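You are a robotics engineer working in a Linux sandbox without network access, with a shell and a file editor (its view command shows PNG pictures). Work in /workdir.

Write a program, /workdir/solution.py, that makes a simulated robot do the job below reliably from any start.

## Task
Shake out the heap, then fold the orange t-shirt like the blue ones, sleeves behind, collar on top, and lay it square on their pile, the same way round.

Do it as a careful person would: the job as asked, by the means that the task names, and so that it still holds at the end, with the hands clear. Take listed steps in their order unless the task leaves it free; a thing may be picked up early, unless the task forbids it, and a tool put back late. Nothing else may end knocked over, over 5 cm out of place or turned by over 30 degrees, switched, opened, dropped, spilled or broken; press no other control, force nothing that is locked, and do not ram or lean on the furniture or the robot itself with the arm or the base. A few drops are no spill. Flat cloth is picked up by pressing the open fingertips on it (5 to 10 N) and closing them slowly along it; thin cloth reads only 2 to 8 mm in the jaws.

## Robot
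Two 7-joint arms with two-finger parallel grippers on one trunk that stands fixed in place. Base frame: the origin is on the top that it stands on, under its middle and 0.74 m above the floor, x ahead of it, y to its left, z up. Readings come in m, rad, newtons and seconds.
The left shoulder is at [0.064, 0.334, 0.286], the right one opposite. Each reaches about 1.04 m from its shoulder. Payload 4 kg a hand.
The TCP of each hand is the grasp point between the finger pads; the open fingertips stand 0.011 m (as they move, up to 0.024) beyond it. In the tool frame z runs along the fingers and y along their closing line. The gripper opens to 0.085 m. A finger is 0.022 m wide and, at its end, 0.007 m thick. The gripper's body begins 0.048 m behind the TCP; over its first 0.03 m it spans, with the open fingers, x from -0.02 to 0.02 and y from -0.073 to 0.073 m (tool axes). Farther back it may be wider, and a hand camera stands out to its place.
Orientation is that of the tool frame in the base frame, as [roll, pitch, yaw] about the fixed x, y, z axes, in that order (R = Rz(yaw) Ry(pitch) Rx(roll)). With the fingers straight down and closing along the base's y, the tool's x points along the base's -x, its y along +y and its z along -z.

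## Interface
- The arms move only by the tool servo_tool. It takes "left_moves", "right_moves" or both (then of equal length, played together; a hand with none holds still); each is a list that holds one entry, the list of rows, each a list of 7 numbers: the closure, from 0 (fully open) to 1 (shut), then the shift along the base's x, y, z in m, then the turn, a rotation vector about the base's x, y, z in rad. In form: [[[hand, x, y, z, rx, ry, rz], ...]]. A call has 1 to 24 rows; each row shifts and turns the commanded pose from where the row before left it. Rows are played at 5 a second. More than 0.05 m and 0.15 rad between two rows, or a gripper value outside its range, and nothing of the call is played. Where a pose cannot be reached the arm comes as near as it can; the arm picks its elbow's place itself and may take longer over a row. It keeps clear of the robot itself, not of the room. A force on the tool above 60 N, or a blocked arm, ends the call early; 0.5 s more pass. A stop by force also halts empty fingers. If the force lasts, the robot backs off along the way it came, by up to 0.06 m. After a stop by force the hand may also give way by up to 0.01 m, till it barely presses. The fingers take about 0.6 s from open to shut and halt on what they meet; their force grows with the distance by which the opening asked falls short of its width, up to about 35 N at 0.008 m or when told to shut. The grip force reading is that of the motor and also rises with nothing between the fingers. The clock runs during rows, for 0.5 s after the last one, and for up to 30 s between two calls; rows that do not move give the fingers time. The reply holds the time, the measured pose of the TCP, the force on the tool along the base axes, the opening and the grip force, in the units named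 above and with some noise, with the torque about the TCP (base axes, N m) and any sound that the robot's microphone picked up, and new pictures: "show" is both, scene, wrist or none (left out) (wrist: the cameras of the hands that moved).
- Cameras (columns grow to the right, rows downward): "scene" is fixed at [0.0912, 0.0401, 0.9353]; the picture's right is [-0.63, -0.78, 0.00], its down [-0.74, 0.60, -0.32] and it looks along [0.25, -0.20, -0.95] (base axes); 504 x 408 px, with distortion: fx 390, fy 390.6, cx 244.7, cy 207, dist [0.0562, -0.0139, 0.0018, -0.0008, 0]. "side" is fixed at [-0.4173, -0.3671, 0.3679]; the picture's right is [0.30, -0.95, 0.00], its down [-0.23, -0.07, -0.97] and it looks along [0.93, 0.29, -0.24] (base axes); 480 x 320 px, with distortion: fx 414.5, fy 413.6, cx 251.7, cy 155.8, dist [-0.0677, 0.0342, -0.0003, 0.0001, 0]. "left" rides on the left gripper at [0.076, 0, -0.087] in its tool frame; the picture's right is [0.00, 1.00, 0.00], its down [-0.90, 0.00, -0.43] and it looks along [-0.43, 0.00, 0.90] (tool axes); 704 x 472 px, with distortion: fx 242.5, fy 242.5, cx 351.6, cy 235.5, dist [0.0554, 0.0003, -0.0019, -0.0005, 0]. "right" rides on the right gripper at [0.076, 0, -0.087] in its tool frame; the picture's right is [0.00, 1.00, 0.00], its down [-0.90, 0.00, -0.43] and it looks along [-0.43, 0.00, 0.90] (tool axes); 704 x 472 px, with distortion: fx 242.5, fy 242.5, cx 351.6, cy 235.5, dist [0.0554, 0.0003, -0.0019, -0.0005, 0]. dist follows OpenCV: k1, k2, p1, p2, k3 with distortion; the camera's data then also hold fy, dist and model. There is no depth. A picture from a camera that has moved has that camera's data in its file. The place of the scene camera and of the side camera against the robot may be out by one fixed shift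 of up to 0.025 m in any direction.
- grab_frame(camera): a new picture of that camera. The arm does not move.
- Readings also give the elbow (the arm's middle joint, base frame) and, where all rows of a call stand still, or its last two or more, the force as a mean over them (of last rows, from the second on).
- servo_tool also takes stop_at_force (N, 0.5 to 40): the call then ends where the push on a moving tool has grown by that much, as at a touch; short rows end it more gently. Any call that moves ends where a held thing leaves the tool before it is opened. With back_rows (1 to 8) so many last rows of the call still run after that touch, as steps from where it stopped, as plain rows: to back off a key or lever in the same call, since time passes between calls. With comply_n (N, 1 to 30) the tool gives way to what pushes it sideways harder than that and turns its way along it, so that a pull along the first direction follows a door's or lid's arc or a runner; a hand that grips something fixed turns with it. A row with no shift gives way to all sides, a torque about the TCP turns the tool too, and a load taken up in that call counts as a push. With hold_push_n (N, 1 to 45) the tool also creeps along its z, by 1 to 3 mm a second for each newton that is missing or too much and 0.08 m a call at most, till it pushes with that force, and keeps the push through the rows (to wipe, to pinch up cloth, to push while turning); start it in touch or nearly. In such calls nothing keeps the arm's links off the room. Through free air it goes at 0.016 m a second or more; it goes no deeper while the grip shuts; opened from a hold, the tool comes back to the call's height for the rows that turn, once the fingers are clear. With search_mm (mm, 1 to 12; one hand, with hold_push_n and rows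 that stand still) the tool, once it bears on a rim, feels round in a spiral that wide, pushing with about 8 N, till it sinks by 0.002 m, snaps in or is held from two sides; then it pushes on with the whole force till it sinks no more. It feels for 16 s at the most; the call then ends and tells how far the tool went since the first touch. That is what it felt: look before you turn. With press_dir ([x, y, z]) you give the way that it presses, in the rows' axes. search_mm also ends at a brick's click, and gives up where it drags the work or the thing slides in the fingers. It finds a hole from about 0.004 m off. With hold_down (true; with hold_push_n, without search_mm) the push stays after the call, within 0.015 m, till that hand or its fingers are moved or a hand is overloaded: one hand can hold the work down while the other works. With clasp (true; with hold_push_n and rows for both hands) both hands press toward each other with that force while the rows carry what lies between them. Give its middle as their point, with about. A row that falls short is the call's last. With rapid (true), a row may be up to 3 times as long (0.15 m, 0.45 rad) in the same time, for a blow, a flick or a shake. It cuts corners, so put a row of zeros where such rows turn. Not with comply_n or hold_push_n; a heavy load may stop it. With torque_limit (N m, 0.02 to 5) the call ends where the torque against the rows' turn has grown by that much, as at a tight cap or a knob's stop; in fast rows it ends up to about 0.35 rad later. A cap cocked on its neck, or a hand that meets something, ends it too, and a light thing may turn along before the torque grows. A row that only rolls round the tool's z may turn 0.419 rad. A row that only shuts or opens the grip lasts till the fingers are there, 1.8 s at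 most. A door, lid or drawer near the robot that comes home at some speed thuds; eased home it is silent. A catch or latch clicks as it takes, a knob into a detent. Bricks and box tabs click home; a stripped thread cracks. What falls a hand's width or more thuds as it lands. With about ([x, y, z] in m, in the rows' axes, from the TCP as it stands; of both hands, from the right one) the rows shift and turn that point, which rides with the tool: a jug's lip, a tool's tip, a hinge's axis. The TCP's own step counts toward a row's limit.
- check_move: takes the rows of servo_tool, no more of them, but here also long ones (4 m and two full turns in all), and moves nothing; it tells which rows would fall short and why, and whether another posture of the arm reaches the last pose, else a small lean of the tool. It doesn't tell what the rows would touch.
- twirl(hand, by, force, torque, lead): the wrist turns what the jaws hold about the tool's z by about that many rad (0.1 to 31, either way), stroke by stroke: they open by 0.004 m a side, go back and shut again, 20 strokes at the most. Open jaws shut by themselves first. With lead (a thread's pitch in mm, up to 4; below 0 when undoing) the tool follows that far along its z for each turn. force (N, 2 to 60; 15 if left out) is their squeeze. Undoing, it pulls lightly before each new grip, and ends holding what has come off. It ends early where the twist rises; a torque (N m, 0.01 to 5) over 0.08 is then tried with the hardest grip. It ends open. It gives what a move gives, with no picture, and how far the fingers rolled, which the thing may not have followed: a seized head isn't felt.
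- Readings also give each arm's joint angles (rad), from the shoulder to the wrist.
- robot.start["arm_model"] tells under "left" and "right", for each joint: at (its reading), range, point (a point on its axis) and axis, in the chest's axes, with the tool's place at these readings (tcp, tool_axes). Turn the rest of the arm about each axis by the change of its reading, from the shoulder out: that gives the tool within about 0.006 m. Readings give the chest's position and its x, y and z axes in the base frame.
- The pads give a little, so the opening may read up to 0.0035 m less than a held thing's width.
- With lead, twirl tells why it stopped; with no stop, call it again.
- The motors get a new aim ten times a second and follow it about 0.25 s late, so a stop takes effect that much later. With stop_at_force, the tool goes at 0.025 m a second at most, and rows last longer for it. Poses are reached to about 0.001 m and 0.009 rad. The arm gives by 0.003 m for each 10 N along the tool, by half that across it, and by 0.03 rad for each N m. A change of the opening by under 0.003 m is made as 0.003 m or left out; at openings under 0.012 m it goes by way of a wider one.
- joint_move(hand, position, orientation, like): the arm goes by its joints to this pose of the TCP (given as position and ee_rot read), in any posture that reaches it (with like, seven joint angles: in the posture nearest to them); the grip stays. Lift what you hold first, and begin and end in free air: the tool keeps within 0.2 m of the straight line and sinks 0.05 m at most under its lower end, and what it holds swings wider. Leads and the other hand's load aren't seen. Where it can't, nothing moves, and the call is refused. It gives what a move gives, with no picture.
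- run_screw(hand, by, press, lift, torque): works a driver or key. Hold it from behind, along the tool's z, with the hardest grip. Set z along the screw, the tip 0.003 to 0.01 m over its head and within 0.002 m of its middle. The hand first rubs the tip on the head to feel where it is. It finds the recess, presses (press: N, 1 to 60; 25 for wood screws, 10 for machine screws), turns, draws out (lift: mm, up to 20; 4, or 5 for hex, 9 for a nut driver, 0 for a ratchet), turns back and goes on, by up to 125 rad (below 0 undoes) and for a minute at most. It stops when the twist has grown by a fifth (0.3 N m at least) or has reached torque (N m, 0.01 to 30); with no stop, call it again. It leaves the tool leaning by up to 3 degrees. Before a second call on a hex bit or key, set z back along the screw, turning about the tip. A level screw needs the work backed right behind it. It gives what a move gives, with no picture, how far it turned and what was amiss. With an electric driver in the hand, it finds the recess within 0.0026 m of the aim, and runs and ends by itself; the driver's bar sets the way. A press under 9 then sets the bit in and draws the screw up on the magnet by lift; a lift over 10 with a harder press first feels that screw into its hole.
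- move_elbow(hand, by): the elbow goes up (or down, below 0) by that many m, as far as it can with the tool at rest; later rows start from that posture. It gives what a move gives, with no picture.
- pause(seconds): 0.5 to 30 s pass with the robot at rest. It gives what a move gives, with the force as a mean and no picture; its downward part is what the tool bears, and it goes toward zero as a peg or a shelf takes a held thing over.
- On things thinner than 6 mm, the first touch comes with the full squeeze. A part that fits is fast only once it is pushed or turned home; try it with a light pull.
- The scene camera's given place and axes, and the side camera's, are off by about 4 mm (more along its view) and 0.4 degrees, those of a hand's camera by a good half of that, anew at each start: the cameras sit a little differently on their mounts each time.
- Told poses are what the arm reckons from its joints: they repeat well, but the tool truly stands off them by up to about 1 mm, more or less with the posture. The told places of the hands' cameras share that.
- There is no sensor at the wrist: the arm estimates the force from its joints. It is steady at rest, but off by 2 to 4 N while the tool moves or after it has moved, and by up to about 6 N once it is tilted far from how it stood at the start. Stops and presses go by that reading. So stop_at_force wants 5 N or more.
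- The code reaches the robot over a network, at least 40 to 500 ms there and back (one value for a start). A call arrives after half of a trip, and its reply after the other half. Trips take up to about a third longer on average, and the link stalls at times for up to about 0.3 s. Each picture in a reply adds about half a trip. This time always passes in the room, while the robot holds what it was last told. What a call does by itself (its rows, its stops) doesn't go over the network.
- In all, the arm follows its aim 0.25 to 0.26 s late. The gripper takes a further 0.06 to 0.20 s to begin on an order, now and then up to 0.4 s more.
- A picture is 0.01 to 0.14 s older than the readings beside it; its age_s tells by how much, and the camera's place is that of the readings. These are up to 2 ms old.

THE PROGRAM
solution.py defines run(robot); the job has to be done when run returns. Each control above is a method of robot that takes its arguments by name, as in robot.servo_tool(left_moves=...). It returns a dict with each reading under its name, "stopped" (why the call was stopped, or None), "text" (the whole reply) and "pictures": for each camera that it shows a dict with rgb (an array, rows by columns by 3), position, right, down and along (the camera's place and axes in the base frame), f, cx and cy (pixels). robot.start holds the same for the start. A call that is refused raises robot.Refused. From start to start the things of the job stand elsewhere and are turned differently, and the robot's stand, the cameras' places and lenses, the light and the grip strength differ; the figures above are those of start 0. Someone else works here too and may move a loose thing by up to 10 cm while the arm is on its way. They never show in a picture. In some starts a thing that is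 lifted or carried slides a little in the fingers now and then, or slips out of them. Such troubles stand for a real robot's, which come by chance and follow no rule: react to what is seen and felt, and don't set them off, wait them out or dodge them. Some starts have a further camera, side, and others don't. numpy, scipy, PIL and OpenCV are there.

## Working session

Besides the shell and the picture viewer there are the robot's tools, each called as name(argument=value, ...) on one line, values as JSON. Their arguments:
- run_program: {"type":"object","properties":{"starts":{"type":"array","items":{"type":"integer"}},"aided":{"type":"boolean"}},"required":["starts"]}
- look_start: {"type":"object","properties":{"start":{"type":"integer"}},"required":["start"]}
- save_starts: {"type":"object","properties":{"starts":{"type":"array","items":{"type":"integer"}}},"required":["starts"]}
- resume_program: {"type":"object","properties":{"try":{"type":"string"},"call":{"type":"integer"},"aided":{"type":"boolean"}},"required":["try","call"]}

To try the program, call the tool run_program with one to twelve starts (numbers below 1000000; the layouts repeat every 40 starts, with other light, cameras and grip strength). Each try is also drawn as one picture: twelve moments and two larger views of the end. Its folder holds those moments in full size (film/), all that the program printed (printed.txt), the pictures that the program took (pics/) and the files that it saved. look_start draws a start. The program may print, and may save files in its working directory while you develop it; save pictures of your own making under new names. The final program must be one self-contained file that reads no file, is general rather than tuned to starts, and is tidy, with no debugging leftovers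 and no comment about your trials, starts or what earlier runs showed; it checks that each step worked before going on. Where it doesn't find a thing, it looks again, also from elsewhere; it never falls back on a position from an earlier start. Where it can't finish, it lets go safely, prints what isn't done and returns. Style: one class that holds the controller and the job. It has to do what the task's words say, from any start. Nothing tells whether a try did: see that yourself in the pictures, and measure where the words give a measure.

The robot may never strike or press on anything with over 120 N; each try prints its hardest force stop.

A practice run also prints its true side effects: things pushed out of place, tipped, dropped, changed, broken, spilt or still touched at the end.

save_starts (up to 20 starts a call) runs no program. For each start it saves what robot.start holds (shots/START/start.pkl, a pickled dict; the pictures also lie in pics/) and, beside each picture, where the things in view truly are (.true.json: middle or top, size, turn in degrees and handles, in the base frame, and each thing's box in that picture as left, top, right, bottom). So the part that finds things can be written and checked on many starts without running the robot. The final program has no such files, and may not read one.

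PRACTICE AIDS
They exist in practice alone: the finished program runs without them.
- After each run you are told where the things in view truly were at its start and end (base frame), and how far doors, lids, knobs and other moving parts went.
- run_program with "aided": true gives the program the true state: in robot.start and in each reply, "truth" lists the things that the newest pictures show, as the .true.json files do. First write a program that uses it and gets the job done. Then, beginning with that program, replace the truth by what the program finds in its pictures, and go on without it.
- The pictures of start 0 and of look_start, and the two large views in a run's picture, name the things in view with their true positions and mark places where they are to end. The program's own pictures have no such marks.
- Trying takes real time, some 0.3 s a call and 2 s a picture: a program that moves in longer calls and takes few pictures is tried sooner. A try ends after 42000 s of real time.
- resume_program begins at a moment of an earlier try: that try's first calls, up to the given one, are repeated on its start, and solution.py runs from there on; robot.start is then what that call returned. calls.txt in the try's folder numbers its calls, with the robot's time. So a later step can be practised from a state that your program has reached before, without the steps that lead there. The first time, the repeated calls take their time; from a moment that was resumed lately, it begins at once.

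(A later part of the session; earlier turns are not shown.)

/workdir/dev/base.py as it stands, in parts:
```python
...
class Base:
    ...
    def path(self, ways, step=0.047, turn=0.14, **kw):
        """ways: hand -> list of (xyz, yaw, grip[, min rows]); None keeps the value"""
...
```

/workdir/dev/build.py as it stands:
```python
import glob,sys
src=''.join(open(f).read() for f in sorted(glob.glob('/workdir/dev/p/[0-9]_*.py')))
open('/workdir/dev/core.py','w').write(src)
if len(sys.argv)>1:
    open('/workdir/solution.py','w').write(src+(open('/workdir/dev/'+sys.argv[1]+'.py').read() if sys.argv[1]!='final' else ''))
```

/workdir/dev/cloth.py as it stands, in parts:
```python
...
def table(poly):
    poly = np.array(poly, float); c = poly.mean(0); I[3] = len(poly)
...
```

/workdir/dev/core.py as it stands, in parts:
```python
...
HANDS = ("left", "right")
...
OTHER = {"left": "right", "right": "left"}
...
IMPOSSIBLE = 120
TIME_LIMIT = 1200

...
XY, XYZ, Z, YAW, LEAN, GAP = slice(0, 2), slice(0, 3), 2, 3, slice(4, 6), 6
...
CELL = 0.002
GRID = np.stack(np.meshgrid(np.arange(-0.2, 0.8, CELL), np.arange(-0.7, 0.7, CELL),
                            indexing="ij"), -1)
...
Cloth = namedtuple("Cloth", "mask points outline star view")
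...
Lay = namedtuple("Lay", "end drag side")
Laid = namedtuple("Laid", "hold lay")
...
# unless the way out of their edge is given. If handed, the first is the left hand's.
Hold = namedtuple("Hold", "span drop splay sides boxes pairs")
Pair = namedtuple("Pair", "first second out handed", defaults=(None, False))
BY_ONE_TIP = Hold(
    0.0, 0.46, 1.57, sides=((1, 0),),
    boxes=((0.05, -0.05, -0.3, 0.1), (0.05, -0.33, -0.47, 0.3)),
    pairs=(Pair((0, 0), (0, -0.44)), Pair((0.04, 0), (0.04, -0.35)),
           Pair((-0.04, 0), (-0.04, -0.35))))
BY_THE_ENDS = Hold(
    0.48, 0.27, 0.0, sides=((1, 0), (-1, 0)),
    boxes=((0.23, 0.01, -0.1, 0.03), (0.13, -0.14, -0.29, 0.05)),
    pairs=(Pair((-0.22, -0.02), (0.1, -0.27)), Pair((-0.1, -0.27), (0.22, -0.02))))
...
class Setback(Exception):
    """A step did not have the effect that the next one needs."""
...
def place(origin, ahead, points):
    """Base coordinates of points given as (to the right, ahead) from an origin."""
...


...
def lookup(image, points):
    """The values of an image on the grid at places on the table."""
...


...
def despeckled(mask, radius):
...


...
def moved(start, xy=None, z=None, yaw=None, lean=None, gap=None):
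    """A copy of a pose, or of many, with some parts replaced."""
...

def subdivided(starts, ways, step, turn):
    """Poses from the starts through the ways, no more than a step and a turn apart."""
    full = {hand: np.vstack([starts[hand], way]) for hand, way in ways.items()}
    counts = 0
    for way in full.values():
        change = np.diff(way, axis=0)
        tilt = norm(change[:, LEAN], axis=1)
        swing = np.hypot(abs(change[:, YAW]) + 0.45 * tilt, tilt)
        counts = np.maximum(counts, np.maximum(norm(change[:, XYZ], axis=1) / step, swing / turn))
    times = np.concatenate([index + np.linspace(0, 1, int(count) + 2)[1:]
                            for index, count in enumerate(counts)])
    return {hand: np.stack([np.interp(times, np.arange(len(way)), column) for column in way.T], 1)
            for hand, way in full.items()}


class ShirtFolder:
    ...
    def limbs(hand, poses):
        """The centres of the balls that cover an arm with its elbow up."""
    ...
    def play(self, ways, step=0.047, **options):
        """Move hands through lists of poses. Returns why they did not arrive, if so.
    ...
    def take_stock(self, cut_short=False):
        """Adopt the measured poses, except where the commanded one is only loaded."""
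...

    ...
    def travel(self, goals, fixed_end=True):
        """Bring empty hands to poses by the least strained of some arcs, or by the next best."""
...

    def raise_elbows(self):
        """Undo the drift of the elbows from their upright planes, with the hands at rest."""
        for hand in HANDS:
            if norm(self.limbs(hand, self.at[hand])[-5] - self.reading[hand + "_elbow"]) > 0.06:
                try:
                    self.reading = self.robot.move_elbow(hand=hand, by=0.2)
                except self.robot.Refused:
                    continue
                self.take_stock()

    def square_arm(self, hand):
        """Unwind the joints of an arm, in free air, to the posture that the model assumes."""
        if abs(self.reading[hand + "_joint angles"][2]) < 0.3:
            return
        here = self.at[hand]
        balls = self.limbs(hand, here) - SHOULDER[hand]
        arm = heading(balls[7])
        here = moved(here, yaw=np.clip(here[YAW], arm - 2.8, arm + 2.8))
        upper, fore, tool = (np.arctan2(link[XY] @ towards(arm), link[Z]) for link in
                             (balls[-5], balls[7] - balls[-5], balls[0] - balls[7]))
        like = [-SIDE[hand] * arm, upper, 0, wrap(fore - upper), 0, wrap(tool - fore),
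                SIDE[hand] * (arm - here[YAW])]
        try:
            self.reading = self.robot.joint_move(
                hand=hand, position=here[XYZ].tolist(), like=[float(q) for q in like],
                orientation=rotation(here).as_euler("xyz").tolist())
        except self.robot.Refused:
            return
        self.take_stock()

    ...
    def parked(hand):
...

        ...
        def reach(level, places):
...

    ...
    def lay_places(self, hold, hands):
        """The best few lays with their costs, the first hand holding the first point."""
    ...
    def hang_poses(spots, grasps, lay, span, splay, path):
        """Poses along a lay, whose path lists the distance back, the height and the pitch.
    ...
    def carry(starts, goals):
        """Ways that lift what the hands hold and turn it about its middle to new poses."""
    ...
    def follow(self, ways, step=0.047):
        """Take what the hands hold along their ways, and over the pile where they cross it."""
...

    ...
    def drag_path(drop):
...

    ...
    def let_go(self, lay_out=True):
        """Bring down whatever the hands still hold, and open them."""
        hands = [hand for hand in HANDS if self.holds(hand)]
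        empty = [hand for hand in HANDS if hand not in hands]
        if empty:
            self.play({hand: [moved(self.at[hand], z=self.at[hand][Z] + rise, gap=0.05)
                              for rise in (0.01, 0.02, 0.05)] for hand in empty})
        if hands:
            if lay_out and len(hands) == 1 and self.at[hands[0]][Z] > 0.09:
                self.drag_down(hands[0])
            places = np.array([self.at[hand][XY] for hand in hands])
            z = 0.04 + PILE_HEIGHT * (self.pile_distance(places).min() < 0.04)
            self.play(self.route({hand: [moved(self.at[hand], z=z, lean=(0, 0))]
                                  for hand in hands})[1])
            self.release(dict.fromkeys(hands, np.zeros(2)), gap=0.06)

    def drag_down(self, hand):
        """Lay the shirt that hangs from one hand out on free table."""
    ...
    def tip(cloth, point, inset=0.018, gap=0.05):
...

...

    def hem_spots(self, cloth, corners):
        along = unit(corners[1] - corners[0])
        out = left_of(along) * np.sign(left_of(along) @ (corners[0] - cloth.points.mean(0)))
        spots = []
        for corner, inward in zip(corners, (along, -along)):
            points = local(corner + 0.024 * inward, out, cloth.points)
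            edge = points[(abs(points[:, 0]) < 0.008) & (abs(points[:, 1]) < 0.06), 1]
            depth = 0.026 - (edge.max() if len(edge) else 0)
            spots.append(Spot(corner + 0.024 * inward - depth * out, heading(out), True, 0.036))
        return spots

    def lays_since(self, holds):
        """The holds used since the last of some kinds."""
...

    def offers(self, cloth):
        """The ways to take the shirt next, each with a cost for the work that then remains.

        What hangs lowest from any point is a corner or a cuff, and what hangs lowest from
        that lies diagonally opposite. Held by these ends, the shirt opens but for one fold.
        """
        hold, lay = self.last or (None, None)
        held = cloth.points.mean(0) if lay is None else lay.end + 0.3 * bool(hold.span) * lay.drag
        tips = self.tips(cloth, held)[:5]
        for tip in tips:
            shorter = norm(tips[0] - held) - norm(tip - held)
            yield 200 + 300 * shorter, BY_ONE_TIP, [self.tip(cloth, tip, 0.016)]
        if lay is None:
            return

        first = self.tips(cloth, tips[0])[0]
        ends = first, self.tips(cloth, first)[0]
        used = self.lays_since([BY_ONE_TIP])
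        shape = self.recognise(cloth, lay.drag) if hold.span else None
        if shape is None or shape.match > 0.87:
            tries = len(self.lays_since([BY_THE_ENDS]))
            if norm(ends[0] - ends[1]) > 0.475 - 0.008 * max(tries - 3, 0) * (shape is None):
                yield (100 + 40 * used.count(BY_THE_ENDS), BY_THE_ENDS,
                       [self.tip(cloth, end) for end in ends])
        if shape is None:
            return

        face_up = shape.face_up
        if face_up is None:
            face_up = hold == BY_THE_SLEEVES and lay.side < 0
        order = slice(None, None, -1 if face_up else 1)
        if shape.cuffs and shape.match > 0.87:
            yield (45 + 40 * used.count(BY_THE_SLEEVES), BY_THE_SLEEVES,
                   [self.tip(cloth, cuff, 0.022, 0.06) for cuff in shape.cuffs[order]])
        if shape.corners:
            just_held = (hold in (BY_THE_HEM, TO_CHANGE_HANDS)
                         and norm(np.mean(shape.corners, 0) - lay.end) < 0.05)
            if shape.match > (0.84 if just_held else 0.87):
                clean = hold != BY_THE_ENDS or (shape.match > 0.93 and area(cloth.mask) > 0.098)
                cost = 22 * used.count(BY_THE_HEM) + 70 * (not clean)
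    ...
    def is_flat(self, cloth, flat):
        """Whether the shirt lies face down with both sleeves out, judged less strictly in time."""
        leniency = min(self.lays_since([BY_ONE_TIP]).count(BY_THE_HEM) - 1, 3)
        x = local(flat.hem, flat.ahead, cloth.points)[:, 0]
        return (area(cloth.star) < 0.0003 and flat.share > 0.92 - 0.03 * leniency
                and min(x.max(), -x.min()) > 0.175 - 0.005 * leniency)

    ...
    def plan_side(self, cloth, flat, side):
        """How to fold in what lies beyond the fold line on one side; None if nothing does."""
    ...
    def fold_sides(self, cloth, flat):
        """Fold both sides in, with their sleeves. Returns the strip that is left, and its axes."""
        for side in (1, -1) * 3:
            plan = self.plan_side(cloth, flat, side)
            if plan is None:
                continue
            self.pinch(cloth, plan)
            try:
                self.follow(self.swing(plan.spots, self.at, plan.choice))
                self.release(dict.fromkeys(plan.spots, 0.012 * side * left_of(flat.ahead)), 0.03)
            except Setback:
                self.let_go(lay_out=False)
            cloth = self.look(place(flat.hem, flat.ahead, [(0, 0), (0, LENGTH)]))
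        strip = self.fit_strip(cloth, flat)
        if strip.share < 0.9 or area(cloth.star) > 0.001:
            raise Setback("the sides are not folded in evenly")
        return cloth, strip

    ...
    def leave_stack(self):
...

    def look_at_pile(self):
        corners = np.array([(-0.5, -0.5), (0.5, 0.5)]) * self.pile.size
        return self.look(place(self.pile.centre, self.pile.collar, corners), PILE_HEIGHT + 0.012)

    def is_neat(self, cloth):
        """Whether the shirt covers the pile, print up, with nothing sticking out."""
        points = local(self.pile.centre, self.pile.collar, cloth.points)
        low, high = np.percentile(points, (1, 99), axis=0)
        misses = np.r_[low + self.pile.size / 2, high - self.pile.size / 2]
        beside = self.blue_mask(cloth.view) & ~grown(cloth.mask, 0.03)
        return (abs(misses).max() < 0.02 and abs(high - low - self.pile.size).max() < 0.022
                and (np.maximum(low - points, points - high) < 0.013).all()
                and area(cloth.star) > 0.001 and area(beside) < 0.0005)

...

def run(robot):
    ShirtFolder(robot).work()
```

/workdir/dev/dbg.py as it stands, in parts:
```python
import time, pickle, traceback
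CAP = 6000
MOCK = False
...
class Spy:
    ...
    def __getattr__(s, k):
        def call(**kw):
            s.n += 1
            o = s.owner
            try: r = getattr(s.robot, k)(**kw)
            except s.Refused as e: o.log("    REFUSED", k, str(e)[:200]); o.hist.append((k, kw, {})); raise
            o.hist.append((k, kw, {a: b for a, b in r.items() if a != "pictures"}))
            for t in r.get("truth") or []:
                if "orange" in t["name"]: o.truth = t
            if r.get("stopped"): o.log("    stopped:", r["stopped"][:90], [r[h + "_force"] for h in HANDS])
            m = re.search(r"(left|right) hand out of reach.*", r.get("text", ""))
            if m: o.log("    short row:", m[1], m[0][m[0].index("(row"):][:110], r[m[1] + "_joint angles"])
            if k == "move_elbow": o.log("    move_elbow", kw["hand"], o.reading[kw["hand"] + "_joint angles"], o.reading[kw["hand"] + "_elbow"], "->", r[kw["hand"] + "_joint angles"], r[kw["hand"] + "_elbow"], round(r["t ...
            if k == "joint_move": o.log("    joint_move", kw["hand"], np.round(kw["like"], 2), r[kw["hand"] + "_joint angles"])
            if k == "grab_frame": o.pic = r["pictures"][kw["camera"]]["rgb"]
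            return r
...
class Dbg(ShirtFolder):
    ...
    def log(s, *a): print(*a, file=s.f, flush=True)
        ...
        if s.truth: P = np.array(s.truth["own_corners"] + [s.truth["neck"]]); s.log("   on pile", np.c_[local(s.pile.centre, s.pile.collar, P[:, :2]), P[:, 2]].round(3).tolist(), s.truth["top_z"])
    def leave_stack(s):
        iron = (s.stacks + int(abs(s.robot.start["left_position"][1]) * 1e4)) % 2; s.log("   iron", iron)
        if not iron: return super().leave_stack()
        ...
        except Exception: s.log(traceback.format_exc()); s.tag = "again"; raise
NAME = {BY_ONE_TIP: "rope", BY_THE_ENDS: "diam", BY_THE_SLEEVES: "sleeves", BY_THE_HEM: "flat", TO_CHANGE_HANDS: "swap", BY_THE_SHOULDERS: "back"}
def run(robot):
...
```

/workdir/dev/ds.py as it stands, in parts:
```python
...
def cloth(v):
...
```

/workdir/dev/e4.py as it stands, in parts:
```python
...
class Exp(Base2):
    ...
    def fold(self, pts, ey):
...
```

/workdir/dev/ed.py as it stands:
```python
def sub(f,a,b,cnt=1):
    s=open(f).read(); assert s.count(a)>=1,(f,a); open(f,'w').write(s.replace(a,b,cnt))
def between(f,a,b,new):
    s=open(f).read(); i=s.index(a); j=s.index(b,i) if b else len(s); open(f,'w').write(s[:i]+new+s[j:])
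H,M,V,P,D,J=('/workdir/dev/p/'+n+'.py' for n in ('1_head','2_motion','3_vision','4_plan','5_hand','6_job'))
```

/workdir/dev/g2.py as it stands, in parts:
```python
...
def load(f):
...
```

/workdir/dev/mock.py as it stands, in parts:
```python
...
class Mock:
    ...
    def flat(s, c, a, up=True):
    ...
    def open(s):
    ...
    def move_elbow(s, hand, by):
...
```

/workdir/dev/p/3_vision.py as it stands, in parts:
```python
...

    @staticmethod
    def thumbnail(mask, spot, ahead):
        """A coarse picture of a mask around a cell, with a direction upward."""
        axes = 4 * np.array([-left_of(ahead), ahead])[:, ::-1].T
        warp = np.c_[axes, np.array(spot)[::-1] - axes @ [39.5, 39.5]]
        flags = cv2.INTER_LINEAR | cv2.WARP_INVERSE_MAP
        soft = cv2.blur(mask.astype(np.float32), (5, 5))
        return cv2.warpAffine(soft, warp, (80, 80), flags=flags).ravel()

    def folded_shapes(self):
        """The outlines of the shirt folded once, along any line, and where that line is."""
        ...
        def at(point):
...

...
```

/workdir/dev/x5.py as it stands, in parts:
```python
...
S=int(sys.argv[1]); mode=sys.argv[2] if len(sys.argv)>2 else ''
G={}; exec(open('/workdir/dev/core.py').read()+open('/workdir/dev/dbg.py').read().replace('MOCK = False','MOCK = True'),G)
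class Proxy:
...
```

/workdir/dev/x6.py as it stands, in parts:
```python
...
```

```bash
cd /workdir/dev; cat h7.py; ls; sed -n 1,60p ds.py
```

```text
import sys,glob,pickle,re,numpy as np
np.set_printoptions(linewidth=250,suppress=True)
for d in sorted(glob.glob(f'/workdir/runs/{sys.argv[1]}_start*')):
    H=pickle.load(open(d+'/hist.pkl','rb')); last={}
    for i,(k,kw,r) in enumerate(H):
        if k=='move_elbow' and r:
            h=kw['hand']; f=lambda x,n=2:np.round(x,n).tolist()
            print(d.split('start')[1],i+1,h[0],f(last[h+'_joint angles'],1),f(last[h+'_elbow']),'->',f(r[h+'_joint angles'],1),f(r[h+'_elbow']),'dTCP',round(np.linalg.norm(np.subtract(r[h+'_position'],last[h+'_position'])),3),'dt',round(r['t']-last['t'],1),'OOR' if 'out of reach' in r['text'] else '')
        if 'left_elbow' in r: last=r
base.py
base2.py
build.py
cloth.py
core.py
dbg.py
dbg009.py
ds.py
e1.py
e2.py
e3.py
e4.py
ed.py
g1.py
g2.py
geo.py
h1.py
h2.py
h3.py
h4.py
h5.py
h6.py
h7.py
heap0.npy
heap12.npy
heap3.npy
heap6.npy
heap7.npy
heaps.pkl
jit.py
k1.py
k1.sh
k2.py
kin.py
lay.pkl
looks009.pkl
mock.py
mock0.py
mont.py
p
p009
r1.py
r2.py
r3.py
r4.py
r5.py
ropes.pkl
sh2.py
sheet.py
t1.py
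t2.py
t3.py
t4.py
t5.py
v1.py
v2.py
v3.py
v4.py
vis.py
x1.py
x2.py
x3.py
x4.py
x5.py
x6.py
"""Replay of saved pictures through the present code."""
import sys,glob,re,pickle,json,os; sys.path.insert(0,'/workdir/dev')
from core import *; from mont import mont; from g2 import load, proj
class R:
    def grab_frame(s,camera): return {'pictures':{camera:s.pic}}
_r=R(); _r.start=pickle.load(open('/workdir/shots/32/start.pkl','rb')); F=ShirtFolder(_r)
def px(p): i=(np.asarray(p)-GRID[0,0])/CELL; return (int(699-i[1]),int(499-i[0]))
def frames(d):
    H=pickle.load(open(d+'/hist.pkl','rb')); fs=[f for f in sorted(glob.glob(d+'/pics/*.png')) if '/000_' not in f]
    G=[]; last={}
    for i,(k,kw,r) in enumerate(H):
        last={**last,**r}
        if k=='grab_frame': G.append((i+1,kw['camera'],last))
    log=open(d+'/log.txt').read(); looks={int(m[1]):m[2] for m in re.finditer(r'#(\d+)\] looked (\w+)',log)}
    m=re.search(r'pile \[ ?(\S+) +(\S+) *\] (\S+) \[(\S+) +(\S+) *\]',log); v=[float(x) for x in m.groups()]
    F.pile=Pile(np.array(v[:2]),towards(np.radians(v[2])),np.array(v[3:])); F.edge_distance=np.load(d+'/edge.npy').astype(float); F.tint={}
    out=[]
    for (n,c,r),f in zip(G,fs):
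        assert c in f,(c,f)
        out.append(dict(n=n,cam=c,r=r,f=f,tag=looks.get(n),truth=next((t for t in r.get('truth') or [] if 'orange' in t['name']),None),all=r.get('truth')))
    for e in out[:3]: see(e,0.)
    return out
def see(e,height=None):
    _r.pic=load(e['f']); F.reading=e['r']; F.at={h:F.measured(h) for h in HANDS}; return F.view(e['cam'],height)
def cloth(v):
    mask,star=F.shirt_mask(v); return Cloth(mask,GRID[mask],GRID[mask&~ndimage.binary_erosion(mask)],star,v)
```

```bash
cd /workdir/dev; cat kin.py | head -60; cat > h8.py <<'E'
import sys,glob,pickle,re,numpy as np
from core import *
np.set_printoptions(linewidth=250,suppress=True)
n=0;m=0
for d in sorted(glob.glob('/workdir/runs/009_start*')+glob.glob('/workdir/runs/010_start*')):
    H=pickle.load(open(d+'/hist.pkl','rb')); prev={}
    for i,(k,kw,r) in enumerate(H):
        if 'left_elbow' not in r: continue
        held=[h for h in HANDS if r[h+'_grip_width']<.012]
        for h in held:
            q=r[h+'_joint angles']
            if r[h+'_position'][2]>.3:
                n+=1
                if abs(q[2])>1.2 and not prev.get(h): m+=1; print(d[-11:],i+1,h,len(held),np.round(q,2),np.round(r[h+'_position'],2),np.round(r[h+'_elbow'],2))
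                prev[h]=abs(q[2])>1.2
print(n,m)
E
python3 h8.py
```

```text
import numpy as np, pickle
from scipy.spatial.transform import Rotation as Rot
M = pickle.load(open('/workdir/shots/0/start.pkl', 'rb'))['arm_model']
CH = np.array([0, 0, .2857])
def rod(a, t):
    K = np.array([[0, -a[2], a[1]], [a[2], 0, -a[0]], [-a[1], a[0], 0]]); return np.eye(3) + np.sin(t) * K + (1 - np.cos(t)) * K @ K
class Arm:
    def __init__(s, h):
        m = M[h]; s.at = np.array(m['at']); s.lim = np.array(m['range']); s.P = np.array(m['point']) + CH; s.A = np.array(m['axis']); s.A /= np.linalg.norm(s.A, axis=1)[:, None]
        s.tcp = np.array(m['tcp']) + CH; s.R0 = Rot.from_matrix(np.array(m['tool_axes']).T).as_matrix(); s.q = s.at.copy()
    def fk(s, q):
        R = np.eye(3); t = np.zeros(3); P = []; A = []
        for i in range(7):
            p = R @ s.P[i] + t; a = R @ s.A[i]; P.append(p); A.append(a)
            r = rod(a, q[i] - s.at[i]); R = r @ R; t = r @ (t - p) + p
        return R @ s.tcp + t, R @ s.R0, np.array(P), np.array(A)
    def ik(s, p, R, n=8, W=np.ones(7)):
        q = s.q.copy()
        for it in range(n):
            x, Rx, P, A = s.fk(q)
            e = np.r_[p - x, .3 * Rot.from_matrix(R @ Rx.T).as_rotvec()]
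            if np.abs(e).max() < 2e-4: break
            J = np.r_[np.cross(A, x - P).T, .3 * A.T] * W; dq = np.zeros(7); free = np.ones(7, bool)
            for k in range(3):
                Jf = J * free; d = W * (Jf.T @ np.linalg.solve(Jf @ Jf.T + 2e-4 * np.eye(6), e))
                bad = free & (((q >= s.lim[:, 1] - 1e-6) & (d > 0)) | ((q <= s.lim[:, 0] + 1e-6) & (d < 0)))
                if not bad.any(): break
                free &= ~bad
            q = np.clip(q + d / max(1, np.abs(d).max() / .25), *s.lim.T)
        s.q = q; return s.fk(q)
if __name__ == '__main__':
    np.set_printoptions(precision=2, suppress=True, linewidth=200)
    H = pickle.load(open('/workdir/runs/005_start32/hist.pkl', 'rb'))
    for h in ('left', 'right'):
        a = Arm(h); a.q = np.array(H[0][2][h + '_joint angles']); p, R = a.fk(a.q)[:2]
        for rows, kw, r in H[1:]:
            for row in rows.get(h, []):
                for k in range(2):
                    p = p + np.array(row[1:4]) / 2; R = Rot.from_rotvec(np.array(row[4:]) / 2).as_matrix() @ R; a.ik(p, R)
            if h in rows and len(rows[h]) > 6: print(h, a.q, np.array(r[h + '_joint angles']), np.array(r[h + '_position']) - p)
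009_start32 221 left 2 [ 1.19  0.77 -1.37  0.56  1.05  1.75 -2.67] [ 0.1  -0.3   0.48] [0.18 0.07 0.59]
009_start39 53 left 2 [-0.84 -0.63 -1.77  1.27 -0.63  1.7  -0.67] [ 0.03 -0.13  0.35] [-0.12  0.15  0.62]
010_start10 40 right 1 [ 1.43 -0.23  1.65  1.07  0.17  1.8  -1.2 ] [ 0.4  -0.51  0.54] [ 0.06 -0.42  0.7 ]
010_start14 156 right 2 [ 0.01 -0.13 -1.23  1.77 -0.2   1.59 -1.08] [ 0.06 -0.09  0.35] [-0.   -0.34  0.7 ]
010_start36 137 right 2 [ 1.95 -0.52  1.63  1.53  0.52  1.58  1.66] [ 0.44 -0.41  0.35] [ 0.15 -0.52  0.65]
965 5
```

```bash
cd /workdir/dev; cat > e_a.py <<'E'
from ed import *
sub(H,'''BY_THE_ENDS = Hold(
    0.48, 0.27, 0.0, sides=((1, 0), (-1, 0)),
    boxes=((0.23, 0.01, -0.1, 0.03), (0.13, -0.14, -0.29, 0.05)),''','''BY_A_FLAP = BY_ONE_TIP._replace(drop=0.45)
ROPES = (BY_ONE_TIP, BY_A_FLAP)
BY_THE_ENDS = Hold(
    0.5, 0.27, 0.0, sides=((1, 0), (-1, 0)),
    boxes=((0.235, 0.01, -0.1, 0.03), (0.13, -0.14, -0.29, 0.05)),''')
sub(H,"TIME_LIMIT = 1200","TIME_LIMIT = 1500")
sub(H,'''Hold = namedtuple(''','''Hold = namedtuple(''')
sub(H,'''0.0327



def subdivided''','''0.0327


def subdivided''')
between(M,"    def raise_elbows(self):","    def square_arm",'''    def raise_elbows(self):
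        """Undo the drift of the elbows from their upright planes, with the hands at rest.

        An upper arm that has rolled far would flip over, so it is unwound instead.
        """
        for hand in HANDS:
            if norm(self.limbs(hand, self.at[hand])[-5] - self.reading[hand + "_elbow"]) < 0.06:
                continue
            if abs(self.reading[hand + "_joint angles"][2]) < 1.2:
                try:
                    self.reading = self.robot.move_elbow(hand=hand, by=0.2)
                except self.robot.Refused:
                    continue
                self.take_stock()
            elif self.at[hand][Z] > 0.15 and not all(map(self.holds, HANDS)):
                self.square_arm(hand)

''')
sub(J,'''    def hem_spots(''','''    @staticmethod
    def flap(cloth, held):
        """What sticks out most from the side of a shirt that hung from a point, if anything."""
        body = despeckled(cloth.mask, 0.034)
        depth = norm(cloth.points - held, axis=1)
        lengths = (CELL * ndimage.distance_transform_edt(~body)[cloth.mask]
                   * (depth > 0.13) * (depth < depth.max() - 0.07))
        return cloth.points[lengths.argmax()] if body.any() and lengths.max() > 0.006 else None

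    def hem_spots(''') if 'def hem_spots(' in open(J).read() else None
E
grep -n "def hem_spots\|def offers\|def leave_stack\|def work\|def drag_down\|def fold_sides" p/*.py
```

```text
p/5_hand.py:158:    def drag_down(self, hand):
p/6_job.py:19:    def hem_spots(self, cloth, corners):
p/6_job.py:35:    def offers(self, cloth):
p/6_job.py:159:    def fold_sides(self, cloth, flat):
p/6_job.py:229:    def leave_stack(self):
p/6_job.py:272:    def work(self):
```

```bash
cd /workdir/dev; cp -r p p010; cat >> e_a.py <<'E'
sub(J,'''        if lay is None:
            return

        first =''','''        if lay is None:
            return
        if hold == BY_ONE_TIP and cdist(cloth.outline, cloth.outline).max() < 0.43:
            flap = self.flap(cloth, held)
            if flap is not None:
                yield 180, BY_A_FLAP, [self.tip(cloth, flap, 0.016)]

        first =''')
sub(J,"used = self.lays_since([BY_ONE_TIP])","used = self.lays_since(ROPES)")
sub(J,"self.lays_since([BY_ONE_TIP]).count","self.lays_since(ROPES).count")
sub(J,"if shape.cuffs and shape.match > 0.87:","if shape.cuffs and shape.match > 0.85:")
sub(J,'''        that lies diagonally opposite. Held by these ends, the shirt opens but for one fold.
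''','''        that lies diagonally opposite. Held by these ends, the shirt opens but for one fold.
        Only the collar and the hem lead to each other; a sleeve between them is the way out.
''')
sub(J,'''        for side in (1, -1) * 3:
            plan = self.plan_side(cloth, flat, side)
''','''        middle = place(flat.hem, flat.ahead, list(itertools.product(
            (-0.06, 0, 0.06), np.linspace(0.025, 0.355, 8))))
        for side in (1, -1) * 3:
            if lookup(cloth.mask, middle).mean() < 0.85:
                raise Setback("the shirt no longer lies flat")
            plan = self.plan_side(cloth, flat, side)
''')
between(J,"    def leave_stack(self):","    def look_at_pile",'''    def leave_stack(self):
        """Open the fingers and stroke the pinched creases out towards the collar."""
        steps = ((0, 0.001, 0.011), (0.001, 0.002, 0.022), (0.002, 0.002, 0.022),
                 (0.015, 0.002, 0.022), (0.03, 0.002, 0.022), (0.045, 0.004, 0.022),
                 (0.055, 0.02, 0.03), (0.06, 0.06, 0.04), (0.06, 0.1, 0.04))
        self.play({hand: [moved(here, here[XY] + way * self.pile.collar, here[Z] + rise, gap=gap)
                          for way, rise, gap in steps] for hand, here in self.at.items()})

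''')
between(J,"    def work(self):","def run(",'''    def attempt(self, step, *arguments):
        """Take a step. Returns what went wrong, if anything."""
        try:
            step(*arguments)
        except (Setback, self.robot.Refused, ValueError) as setback:
            return setback
        return None

    def work(self):
        """Do the job, starting over after a setback for as long as there is time."""
        while setback := self.attempt(self.do_job):
            self.attempt(self.let_go)
            self.setbacks += 1
            if self.reading["t"] > TIME_LIMIT or self.setbacks > 20:
                print(f"The shirt is not neatly folded on the pile: {setback}.")
                break
        self.attempt(self.play, {hand: [moved(here, z=max(here[Z], 0.25))]
                                 for hand, here in self.at.items()})


''')
between(D,"    def drag_down(self, hand):",None,'''    def drag_down(self, hand):
        """Lay the shirt that hangs from one hand out on free table."""
        self.travel({OTHER[hand]: self.parked(OTHER[hand])})
        lay = self.lay_places(BY_ONE_TIP, (hand,))[0][1]
        way = self.hang_poses({hand: None}, self.at, lay, 0, None,
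                              self.drag_path(BY_ONE_TIP.drop))[hand]
        self.follow({hand: np.vstack([self.carry(self.at, {hand: way[0]})[hand], way[1:]])})
        self.centre = lay.end - 0.2 * lay.drag

''')
sub(D,"                self.drag_down(hands[0])","                self.attempt(self.drag_down, hands[0])")
G='/workdir/dev/dbg.py'
between(G,'''            m = re.search(r"(left|right) hand out''','''            if k == "grab_frame"''','''            try:
                m = re.search(r"(left|right) hand out of reach(.*)", r.get("text", ""))
                if m and k == "servo_tool": o.log("    short row:", m[1], m[2][40:190], r[m[1] + "_joint angles"])
                if k in ("move_elbow", "joint_move"): h = kw["hand"]; o.log("   ", k, h, np.round(o.reading[h + "_joint angles"], 1), "->", np.round(r[h + "_joint angles"], 1), round(r["t"] - o.reading["t"], 1))
            except Exception: o.log("logger", traceback.format_exc())
''')
between(G,"    def leave_stack(s):","    def is_neat","")
sub(G,'NAME = {BY_ONE_TIP: "rope",','NAME = {BY_ONE_TIP: "rope", BY_A_FLAP: "flap",')
sub(G,"CAP = 6000","CAP = 8000")
E
python3 e_a.py && python3 build.py dbg && python3 -m pyflakes core.py 2>/dev/null; tail -5 p/5_hand.py; head -5 p/6_job.py; cat x5.py; cat k1.sh
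```

```text
        way = self.hang_poses({hand: None}, self.at, lay, 0, None,
                              self.drag_path(BY_ONE_TIP.drop))[hand]
        self.follow({hand: np.vstack([self.carry(self.at, {hand: way[0]})[hand], way[1:]])})
        self.centre = lay.end - 0.2 * lay.drag

    # Spreading the shirt

    @staticmethod
    def tip(cloth, point, inset=0.018, gap=0.05):
        near = cloth.points[norm(cloth.points - point, axis=1) < 0.06]
import sys,time; sys.path.insert(0,'/workdir/dev')
import mock; from mock import Mock, os
S=int(sys.argv[1]); mode=sys.argv[2] if len(sys.argv)>2 else ''
G={}; exec(open('/workdir/dev/core.py').read()+open('/workdir/dev/dbg.py').read().replace('MOCK = False','MOCK = True'),G)
class Proxy:
    def __init__(s,m): s.m=m; s.start=m.start; s.Refused=m.Refused; s.film=m.film; s.shot=m.shot
    def __getattr__(s,k): return lambda **kw: getattr(s.m,k)(**kw)
d=f'/workdir/runs/mock_start{S}'; os.system(f'rm -rf {d}'); os.makedirs(d); os.chdir(d)
m=Mock(S,bend=.018); t=time.time(); G['run'](Proxy(m))
open('log.txt','a').write('\n'.join(map(str,m.notes))+f'\nmingap {m.mingap} t {m.t} real {time.time()-t}\n')
cd /workdir; export OMP_NUM_THREADS=1; python3 dev/k1.py $1 a > /tmp/a.txt & python3 dev/k1.py $2 b > /tmp/b.txt; wait; cat /tmp/a.txt /tmp/b.txt; python3 -c "
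import cv2,numpy as np
cv2.imwrite('v/a.png',np.vstack([cv2.imread('v/a.png'),cv2.imread('v/b.png')]))"
```

```bash
cd /workdir; export OMP_NUM_THREADS=1; (timeout 400 python3 dev/x6.py 20 > /tmp/x6.txt 2>&1 &) ; cat > dev/t9.py <<'E'
import sys; sys.path.insert(0,'/workdir/dev')
from ds import *
# flap rule on saved ropes through the real offers()
E_=pickle.load(open('/workdir/dev/ropes.pkl','rb')); n=0
for e in E_:
    if e['tag']!='rope': continue
    mask=e['mask']; c=Cloth(mask,GRID[mask],GRID[mask&~ndimage.binary_erosion(mask)],mask&False,None)
    F.last=Laid(BY_ONE_TIP,Lay(np.array(e['end']),np.array([1.,0]),1)); F.lays=[F.last]
    o=[(round(a),h.drop) for a,h,_ in F.offers(c)]; print(e['s'],round(cdist(c.outline,c.outline).max(),3),sorted(o)[:2])
E
python3 dev/t9.py | head -70; cat dev/k1.py | head -40
```

```text
009 0 0.418 [(200, 0.46), (202, 0.46)]
009 0 0.416 [(200, 0.46), (200, 0.46)]
009 0 0.424 [(180, 0.45), (200, 0.46)]
009 0 0.397 [(200, 0.46), (204, 0.46)]
009 0 0.418 [(200, 0.46), (204, 0.46)]
009 0 0.42 [(180, 0.45), (200, 0.46)]
009 0 0.419 [(180, 0.45), (200, 0.46)]
009 1 0.443 [(200, 0.46), (201, 0.46)]
009 1 0.482 [(100, 0.27), (200, 0.46)]
009 1 0.472 [(200, 0.46), (202, 0.46)]
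009 1 0.485 [(100, 0.27), (200, 0.46)]
009 12 0.433 [(200, 0.46), (210, 0.46)]
009 12 0.458 [(200, 0.46), (204, 0.46)]
009 12 0.416 [(180, 0.45), (200, 0.46)]
009 12 0.477 [(100, 0.27), (200, 0.46)]
009 12 0.507 [(100, 0.27), (200, 0.46)]
009 12 0.515 [(100, 0.27), (200, 0.46)]
009 13 0.442 [(200, 0.46), (217, 0.46)]
009 13 0.445 [(200, 0.46), (205, 0.46)]
009 13 0.499 [(100, 0.27), (200, 0.46)]
009 2 0.42 [(180, 0.45), (200, 0.46)]
009 2 0.501 [(100, 0.27), (200, 0.46)]
009 2 0.515 [(100, 0.27), (200, 0.46)]
009 2 0.505 [(100, 0.27), (200, 0.46)]
009 20 0.39 [(200, 0.46), (203, 0.46)]
009 20 0.482 [(100, 0.27), (200, 0.46)]
009 20 0.475 [(100, 0.27), (200, 0.46)]
009 20 0.487 [(100, 0.27), (200, 0.46)]
009 29 0.415 [(180, 0.45), (200, 0.46)]
009 29 0.463 [(200, 0.46), (203, 0.46)]
009 3 0.371 [(200, 0.46), (203, 0.46)]
009 3 0.48 [(100, 0.27), (200, 0.46)]
009 3 0.445 [(200, 0.46), (205, 0.46)]
009 3 0.44 [(200, 0.46), (202, 0.46)]
009 3 0.44 [(200, 0.46), (205, 0.46)]
009 3 0.48 [(100, 0.27), (200, 0.46)]
009 32 0.407 [(200, 0.46), (202, 0.46)]
009 32 0.417 [(180, 0.45), (200, 0.46)]
009 32 0.435 [(200, 0.46), (206, 0.46)]
009 32 0.462 [(200, 0.46), (210, 0.46)]
009 34 0.418 [(200, 0.46), (203, 0.46)]
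009 34 0.408 [(180, 0.45), (200, 0.46)]
009 34 0.434 [(200, 0.46), (208, 0.46)]
009 34 0.481 [(100, 0.27), (200, 0.46)]
009 39 0.443 [(200, 0.46), (203, 0.46)]
009 39 0.412 [(200, 0.46), (206, 0.46)]
009 6 0.436 [(200, 0.46), (200, 0.46)]
009 6 0.471 [(200, 0.46), (201, 0.46)]
009 6 0.5 [(100, 0.27), (200, 0.46)]
009 6 0.499 [(100, 0.27), (200, 0.46)]
009 6 0.49 [(100, 0.27), (200, 0.46)]
009 6 0.491 [(100, 0.27), (200, 0.46)]
010 1 0.45 [(200, 0.46), (203, 0.46)]
010 1 0.488 [(100, 0.27), (200, 0.46)]
010 1 0.468 [(200, 0.46), (203, 0.46)]
010 1 0.447 [(200, 0.46), (202, 0.46)]
010 1 0.456 [(200, 0.46), (205, 0.46)]
010 1 0.478 [(100, 0.27), (200, 0.46)]
010 1 0.45 [(200, 0.46), (211, 0.46)]
010 1 0.492 [(100, 0.27), (200, 0.46)]
010 10 0.401 [(200, 0.46), (206, 0.46)]
010 14 0.387 [(180, 0.45), (200, 0.46)]
010 14 0.46 [(200, 0.46), (222, 0.46)]
010 14 0.503 [(100, 0.27), (200, 0.46)]
010 15 0.466 [(200, 0.46), (210, 0.46)]
010 15 0.496 [(100, 0.27), (200, 0.46)]
010 15 0.469 [(200, 0.46), (209, 0.46)]
010 15 0.455 [(200, 0.46), (212, 0.46)]
010 15 0.459 [(200, 0.46), (200, 0.46)]
010 17 0.422 [(180, 0.45), (200, 0.46)]
"""nominal plans on all layouts"""
import sys,time,pickle; sys.path.insert(0,'/workdir/dev')
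from core import *; from mont import mont
LAY = pickle.load(open('/workdir/dev/lay.pkl', 'rb')); LAY[25]['pile'] = np.array([.35, .32]); LAY[25]['yaw'] = 93
class R: pass
r=R(); r.start=pickle.load(open('/workdir/shots/32/start.pkl','rb')); f=ShirtFolder(r)
def px(p): i=(np.asarray(p)-GRID[0,0])/CELL; return np.int32(np.stack([699-i[...,1],499-i[...,0]],-1))
def setup(k):
    L=LAY[k]; e=float(np.nanmedian(L['edge'][:2])); r2=2**.5
    if L['straight']: poly=np.array([(e,.6),(e,-.6),(e-.24,-.6),(e-.62,-.22),(-.15,-.22),(-.15,.22),(e-.62,.22),(e-.24,.6)])
    else:
        uv=lambda u,v:((u+v)/r2,(v-u)/r2); poly=np.array([uv(e,.58),uv(e,-.62),(-.24,-.55),(-.24,.1),(-.05,.29),(.58*r2-.29,.29)])
    m=np.zeros(GRID.shape[:2],'u1'); cv2.fillPoly(m,[np.int32((poly-GRID[0,0])[:,::-1]/CELL)],1); top=hull(m>0)
    f.edge_distance=CELL*(ndimage.distance_transform_edt(top)-ndimage.distance_transform_edt(~top))
    f.pile=Pile(np.array(L['pile']),towards(np.radians(L['yaw']+90)),np.array([.193,.233])); f.places.clear(); f.ease={h:f.ease_map(h) for h in HANDS}; f.at={h:f.parked(h) for h in HANDS}
    im=np.zeros(top.shape+(3,),'u1'); im[top]=(90,130,90); im[f.pile_distance(GRID)<0]=(200,130,60); im[UPRIGHT_DISTANCE<.047]=200
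    return im[::-1,::-1].copy()
def shirt(hem,ahead,P=OUTLINE):
    m=np.zeros(GRID.shape[:2],'u1'); cv2.fillPoly(m,[np.int32((place(hem,ahead,P)-GRID[0,0])[:,::-1]/CELL)],1); m=m>0
    return Cloth(m,GRID[m],GRID[m&~ndimage.binary_erosion(m)],m&False,None)
def cost(p): return f"{p.cost:5.1f}"+(f"({max(norm(g[LEAN]) for g in p.grasps.values()):.2f})" if p.spots else '(----)')
if __name__=='__main__':
  out=[]
  for k in map(int,sys.argv[1].split(',')):
    im=setup(k); t=time.time(); tx=f'{k:2d}'
    c,l=f.lay_places(BY_ONE_TIP,('left',))[0]; cv2.arrowedLine(im,px(l.end-.45*l.drag).tolist(),px(l.end).tolist(),(0,0,0),2); tx+=f' rope {c:4.1f}'
    sp=[Spot(l.end,heading(l.drag),False,.05),Spot(l.end-.45*l.drag,heading(-l.drag),False,.05)]; p=f.plan_lay(BY_THE_ENDS,sp); l=p.choice; tx+=f' ends {p.cost:5.1f}'
    cv2.polylines(im,[px(place(l.end,l.drag,[(-.22,0),(.22,0),(0,-.28)]))],True,(0,255,255),1)
    best=[]
    for s in (1,-1):
        for o in (1,-1):
            sp=[Spot(place(l.end,l.drag,(s*.2,-.03)),heading(place(0,l.drag,(s,0))),False,.06),Spot(place(l.end,l.drag,(-s*.1,-.26)),heading(place(0,l.drag,(-s*.6,-1))),False,.06)][::o]
            best.append(f.plan_lay(BY_THE_SLEEVES,sp))
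    tx+=' sl '+' '.join(f'{p.cost:5.1f}' for p in best); tx+=' hem'
    for p in best:
        if not p.spots: tx+='   ---'; continue
        l=p.choice; cv2.polylines(im,[px(place(l.end,l.drag,[(-.2,0),(.2,0),(.15,-.3),(-.15,-.3)]))],True,(255,0,255) if l.side>0 else (255,255,0),1)
        sp=[Spot(place(l.end,l.drag,(x*l.side,-.28)),heading(-l.drag),True,.036) for x in (-.135,.135)]; q=f.plan_lay(BY_THE_HEM,sp); tx+=f' {q.cost:5.1f}'
    l=q.choice if q.spots else f.lay_places(BY_THE_HEM,HANDS)[0][1]; fl=Flat(l.end+.026*l.drag,-l.drag,1); cv2.polylines(im,[px(place(fl.hem,fl.ahead,OUTLINE))],True,(0,140,255),2)
    tx+=f' th {np.degrees(heading(fl.ahead)):4.0f} side '+' '.join(cost(f.plan_side(shirt(fl.hem,fl.ahead),fl,s)) for s in (1,-1))
```

```bash
cd /workdir; export OMP_NUM_THREADS=1; timeout 500 python3 dev/k1.py 15,20,36,9 a; cat /tmp/x6.txt; cat runs/mock_start20/log.txt | cut -c1-220 | tail -50
```

```text
15 rope  2.5 ends  12.7 sl   4.9  11.7   8.0   5.2 hem  25.5  25.5  25.5  25.5 th   52 side  24.1(0.48)   6.6(0.36) stack   6.4(0.12) 0.26 back  13.6(0.12) 23s
20 rope  1.8 ends  11.4 sl  10.2   5.4   3.2   5.3 hem  27.9  36.5  36.5  36.5 th  -75 side   7.8(0.36)   1.5(0.12) stack   2.5(0.24) 0.26 back  20.0(0.12) 28s
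36 rope  1.4 ends   4.4 sl   3.1   6.5   9.3   3.9 hem  17.3  16.6  16.1  17.3 th  -38 side   1.8(0.36)   0.7(0.00) stack   2.8(0.12) 0.26 back  11.4(0.24) 21s
 9 rope  0.5 ends   4.0 sl   1.6   1.1   1.9   3.2 hem  12.2  12.2  12.2  12.1 th   45 side  10.1(0.48)   4.1(0.36) stack   1.7(0.24) 0.26 back  10.3(0.24) 27s
   can fold True
   plan 6.9 (0.1s) [[0.029, 0.182], [0.039, -0.112]] {'l': [0.03, 0.17, 0.03, -1.2, 0.13, -0.34], 'r': [0.05, -0.11, 0.03, -1.0, -0.06, 0.1]} 
    joint_move left [ 1.1  0.  -0.5  2.4 -0.1  1.1 -0.3] -> [ 1.6 -0.   0.   2.4 -0.2  1.1 -0.3] 7.0
    joint_move right [-0.3 -0.4 -1.5  2.3 -0.4  1.2 -2. ] -> [ 1.6  0.   0.   2.3 -0.1  1.  -2.5] 7.0
[56s 11 #23] pinched l [0.032, 0.175, 0.027] F[0.3, -0.7, 5.4] w0.005 r [0.049, -0.107, 0.026] F[0.4, 0.6, 3.6] w0.005
    joint_move left [-0.1  0.1  0.5  1.7 -0.   1.4  0.6] -> [-0.5  0.1  0.   1.7 -0.   1.4  0.5] 7.0
    joint_move right [ 0.8  0.2 -0.5  1.1  0.1  1.8 -1.1] -> [ 1.2  0.2  0.   1.1 -0.   1.8 -1. ] 7.0
[78s 15 #30] looked side l [0.36, 0.5, 0.33] F[-0.8, -0.8, 0.3] w0.085 r [0.2, 0.029, 0.463] F[1.0, -1.1, -0.4] w0.085
   truth {'own_corners': [[0.1, 0.229, 0.006], [0.303, 0.27, 0.002], [0.454, -0.025, 0.044], [0.289, -0.053, 0.01]], 'neck': [0.255, -0.141, 0.002], 'lies_open': 0.71, 'top_z': 0.046} area 0.102 star 0.0
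   plan 1.2 (0.1s) [[0.284, 0.243], [0.415, -0.011]] {'l': [0.29, 0.24, 0.03, -1.3, 0.03, -0.12], 'r': [0.41, -0.01, 0.07, 1.84, -0.0, 0.0]} 
    joint_move left [-0.1  0.1 -0.4  2.2  0.2  0.9  0.9] -> [0.3 0.1 0.  2.2 0.1 0.9 1. ] 7.0
[97s 17 #38] pinched l [0.285, 0.241, 0.026] F[1.0, -0.1, 3.7] w0.005 r [0.415, -0.011, 0.068] F[-0.5, 0.0, 2.0] w0.005
    joint_move left [ 0.1  0.1  0.7  1.7 -0.1  1.4  0.6] -> [-0.5  0.1  0.   1.7 -0.   1.4  0.5] 7.0
[113s 20 #44] looked side l [0.36, 0.5, 0.33] F[0.0, -0.2, 0.7] w0.085 r [0.2, 0.029, 0.463] F[0.9, 0.1, -1.4] w0.085
   truth {'own_corners': [[0.107, 0.224, 0.006], [0.173, 0.249, 0.006], [0.167, -0.096, 0.02], [0.259, -0.071, 0.006]], 'neck': [0.256, -0.141, 0.002], 'lies_open': 0.5, 'top_z': 0.029} area 0.073 star 0.0
   strip [0.141 0.235] -75.6 1.0 [-0.096 -0.009] [0.093 0.415] [np.float64(0.181), np.float64(0.182), np.float64(0.179), np.float64(0.181), np.float64(0.174)]
    joint_move left [ 0.4  0.4 -0.5  1.1  0.2  1.7 -0.2] -> [ 0.7  0.4  0.   1.1 -0.   1.7  0. ] 7.0
    joint_move right [ 0.   0.1  0.6  1.7 -0.1  1.4  0.6] -> [-0.5  0.1  0.   1.7 -0.   1.4  0.5] 7.0
   pile [0.44 0.03] 144.1 [0.196 0.236] True
   plan 2.7 (0.1s) [[0.297, -0.107], [0.169, -0.139]] {'l': [0.3, -0.11, 0.03, 0.25, 0.23, 0.06], 'r': [0.17, -0.13, 0.03, 3.49, 0.11, 0.04]} 
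    joint_move right [ 0.2  0.  -0.7  2.3  0.1  1.   2.6] -> [0.9 0.  0.  2.3 0.  1.  2.6] 7.0
[151s 23 #57] pinched l [0.302, -0.105, 0.027] F[-2.1, 1.5, 2.9] w0.005 r [0.168, -0.127, 0.026] F[1.5, 0.3, 2.7] w0.005
   path {'left': [[0.07, 0.04], [0.07, -0.14], [0.07, -0.073], [0.07, 0.01], [0.07, 0.055], [0.07, 0.085]], 'right': [[-0.07, 0.04], [-0.07, -0.14], [-0.07, -0.073], [-0.07, 0.01], [-0.07, 0.055], [-0.07, 0.085]]}
[157s 32 #61] hang l [0.448, 0.11, 0.487] F[-2.0, -2.5, -0.0] w0.005 r [0.367, -0.003, 0.487] F[3.1, 2.7, -0.9] w0.005
   on pile [[0.002, 0.097, 0.119], [0.053, 0.106, 0.094], [-0.047, 0.06, 0.407], [0.036, 0.046, 0.451], [0.013, 0.029, 0.481]] 0.49964645504951477
[161s 39 #64] mid l [0.594, 0.004, 0.277] F[-3.4, -3.8, 0.3] w0.005 r [0.513, -0.109, 0.277] F[4.2, 5.2, -0.9] w0.005
   on pile [[-0.111, 0.059, 0.039], [0.113, 0.049, 0.019], [-0.025, -0.111, 0.176], [0.033, -0.147, 0.238], [0.01, -0.152, 0.269]] 0.28959015011787415
[165s 47 #65] down l [0.412, 0.136, 0.082] F[-2.9, -3.7, 0.6] w0.005 r [0.331, 0.023, 0.082] F[2.6, 4.9, -0.8] w0.005
   on pile [[-0.111, 0.058, 0.034], [0.103, 0.049, 0.012], [0.04, 0.067, 0.044], [0.034, 0.076, 0.044], [0.013, 0.073, 0.078]] 0.09334102272987366
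    joint_move left [ 0.   0.1  0.6  1.7 -0.1  1.4  0.6] -> [-0.5  0.1  0.   1.7  0.   1.4  0.5] 7.0
    joint_move right [ 1.1  0.6  0.9  0.8 -0.5  1.9 -0.2] -> [ 0.8  0.5  0.   0.8 -0.   1.8 -0.5] 7.0
[187s 50 #71] looked end l [0.36, 0.5, 0.33] F[0.4, 1.3, 0.2] w0.085 r [0.43, 0.027, 0.413] F[0.7, 1.9, -0.4] w0.085
   truth {'own_corners': [[0.33, -0.025, 0.032], [0.461, 0.14, 0.012], [0.41, 0.106, 0.044], [0.397, 0.105, 0.044]], 'neck': [0.339, 0.113, 0.021], 'lies_open': 0.4, 'top_z': 0.094} area 0.051 star 0.0031
   on pile [[-0.109, 0.057, 0.032], [0.102, 0.048, 0.012], [0.044, 0.069, 0.044], [0.036, 0.079, 0.044], [0.008, 0.131, 0.021]] 0.09406694024801254
STACK BAD [[-0.119, -0.103, 0.126, 0.135], [-0.108, -0.102, 0.125, 0.135]]
   plan 19.9 (5.4s) [[0.438, 0.115], [0.358, 0.005]] {'l': [0.44, 0.12, 0.07, 0.94, 0.0, 0.0], 'r': [0.36, 0.0, 0.07, -1.9, -0.04, -0.11]} ([0.25, -0.17], -75, 1)
  LAY back 19.9 ([0.25, -0.17], -75, 1)
    joint_move right [ 1.   0.3  0.4  2.  -0.2  0.8 -2.5] -> [ 0.7  0.3 -0.   1.9 -0.1  0.8 -2.6] 7.0
[205s 59 #79] pinched l [0.438, 0.115, 0.068] F[0.4, 0.7, 0.0] w0.005 r [0.357, 0.003, 0.068] F[0.2, -0.6, 3.6] w0.005
    move_elbow left [ 0.8  0.8 -0.5  1.3  0.3  1.2 -1.6] -> [ 1.1  0.8  0.   1.3 -0.1  1.2 -1.3] 1.5
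    joint_move left [-0.   0.1  0.6  1.7 -0.   1.4  0.6] -> [-0.5  0.1  0.   1.7  0.   1.4  0.5] 7.0
    joint_move right [ 0.8  0.2 -0.6  1.2  0.1  1.8 -1.1] -> [ 1.2  0.2  0.   1.2 -0.   1.8 -1. ] 7.0
    joint_move left [ 0.9  0.4 -0.6  0.9  0.2  1.9 -1.7] -> [ 1.2  0.4  0.   0.9 -0.   1.9 -1.5] 7.0
    joint_move right [ 0.1  0.1  0.7  1.7 -0.1  1.4  0.6] -> [-0.5  0.1  0.   1.7 -0.   1.4  0.5] 7.0
[256s 80 #93] looked back l [0.218, -0.086, 0.463] F[-1.6, 0.3, 1.2] w0.085 r [0.36, -0.5, 0.33] F[-0.8, 0.2, -1.1] w0.085
   truth {'own_corners': [[0.152, 0.08, 0.002], [0.35, -0.123, 0.032], [0.293, -0.156, 0.015], [0.198, -0.103, 0.02]], 'neck': [0.229, -0.149, 0.006], 'lies_open': 0.41, 'top_z': 0.064} area 0.059 star 0.0
[256s 80 #93] SETBACK the shirt no longer lies flat l [0.218, -0.086, 0.463] F[-1.6, 0.3, 1.2] w0.085 r [0.36, -0.5, 0.33] F[-0.8, 0.2, -1.1] w0.085
[258s 80 #94] end l [0.218, -0.085, 0.51] F[-0.6, 1.6, -0.0] w0.05 r [0.36, -0.5, 0.38] F[1.1, -1.6, 0.0] w0.05

mingap 0.021059081612004815 t 257.7999999999901 real 79.81564402580261
```

```bash
cd /workdir; python3 dev/build.py dbg; python3 -c "import ast;ast.parse(open('solution.py').read())"
```

```text
(no output)
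```

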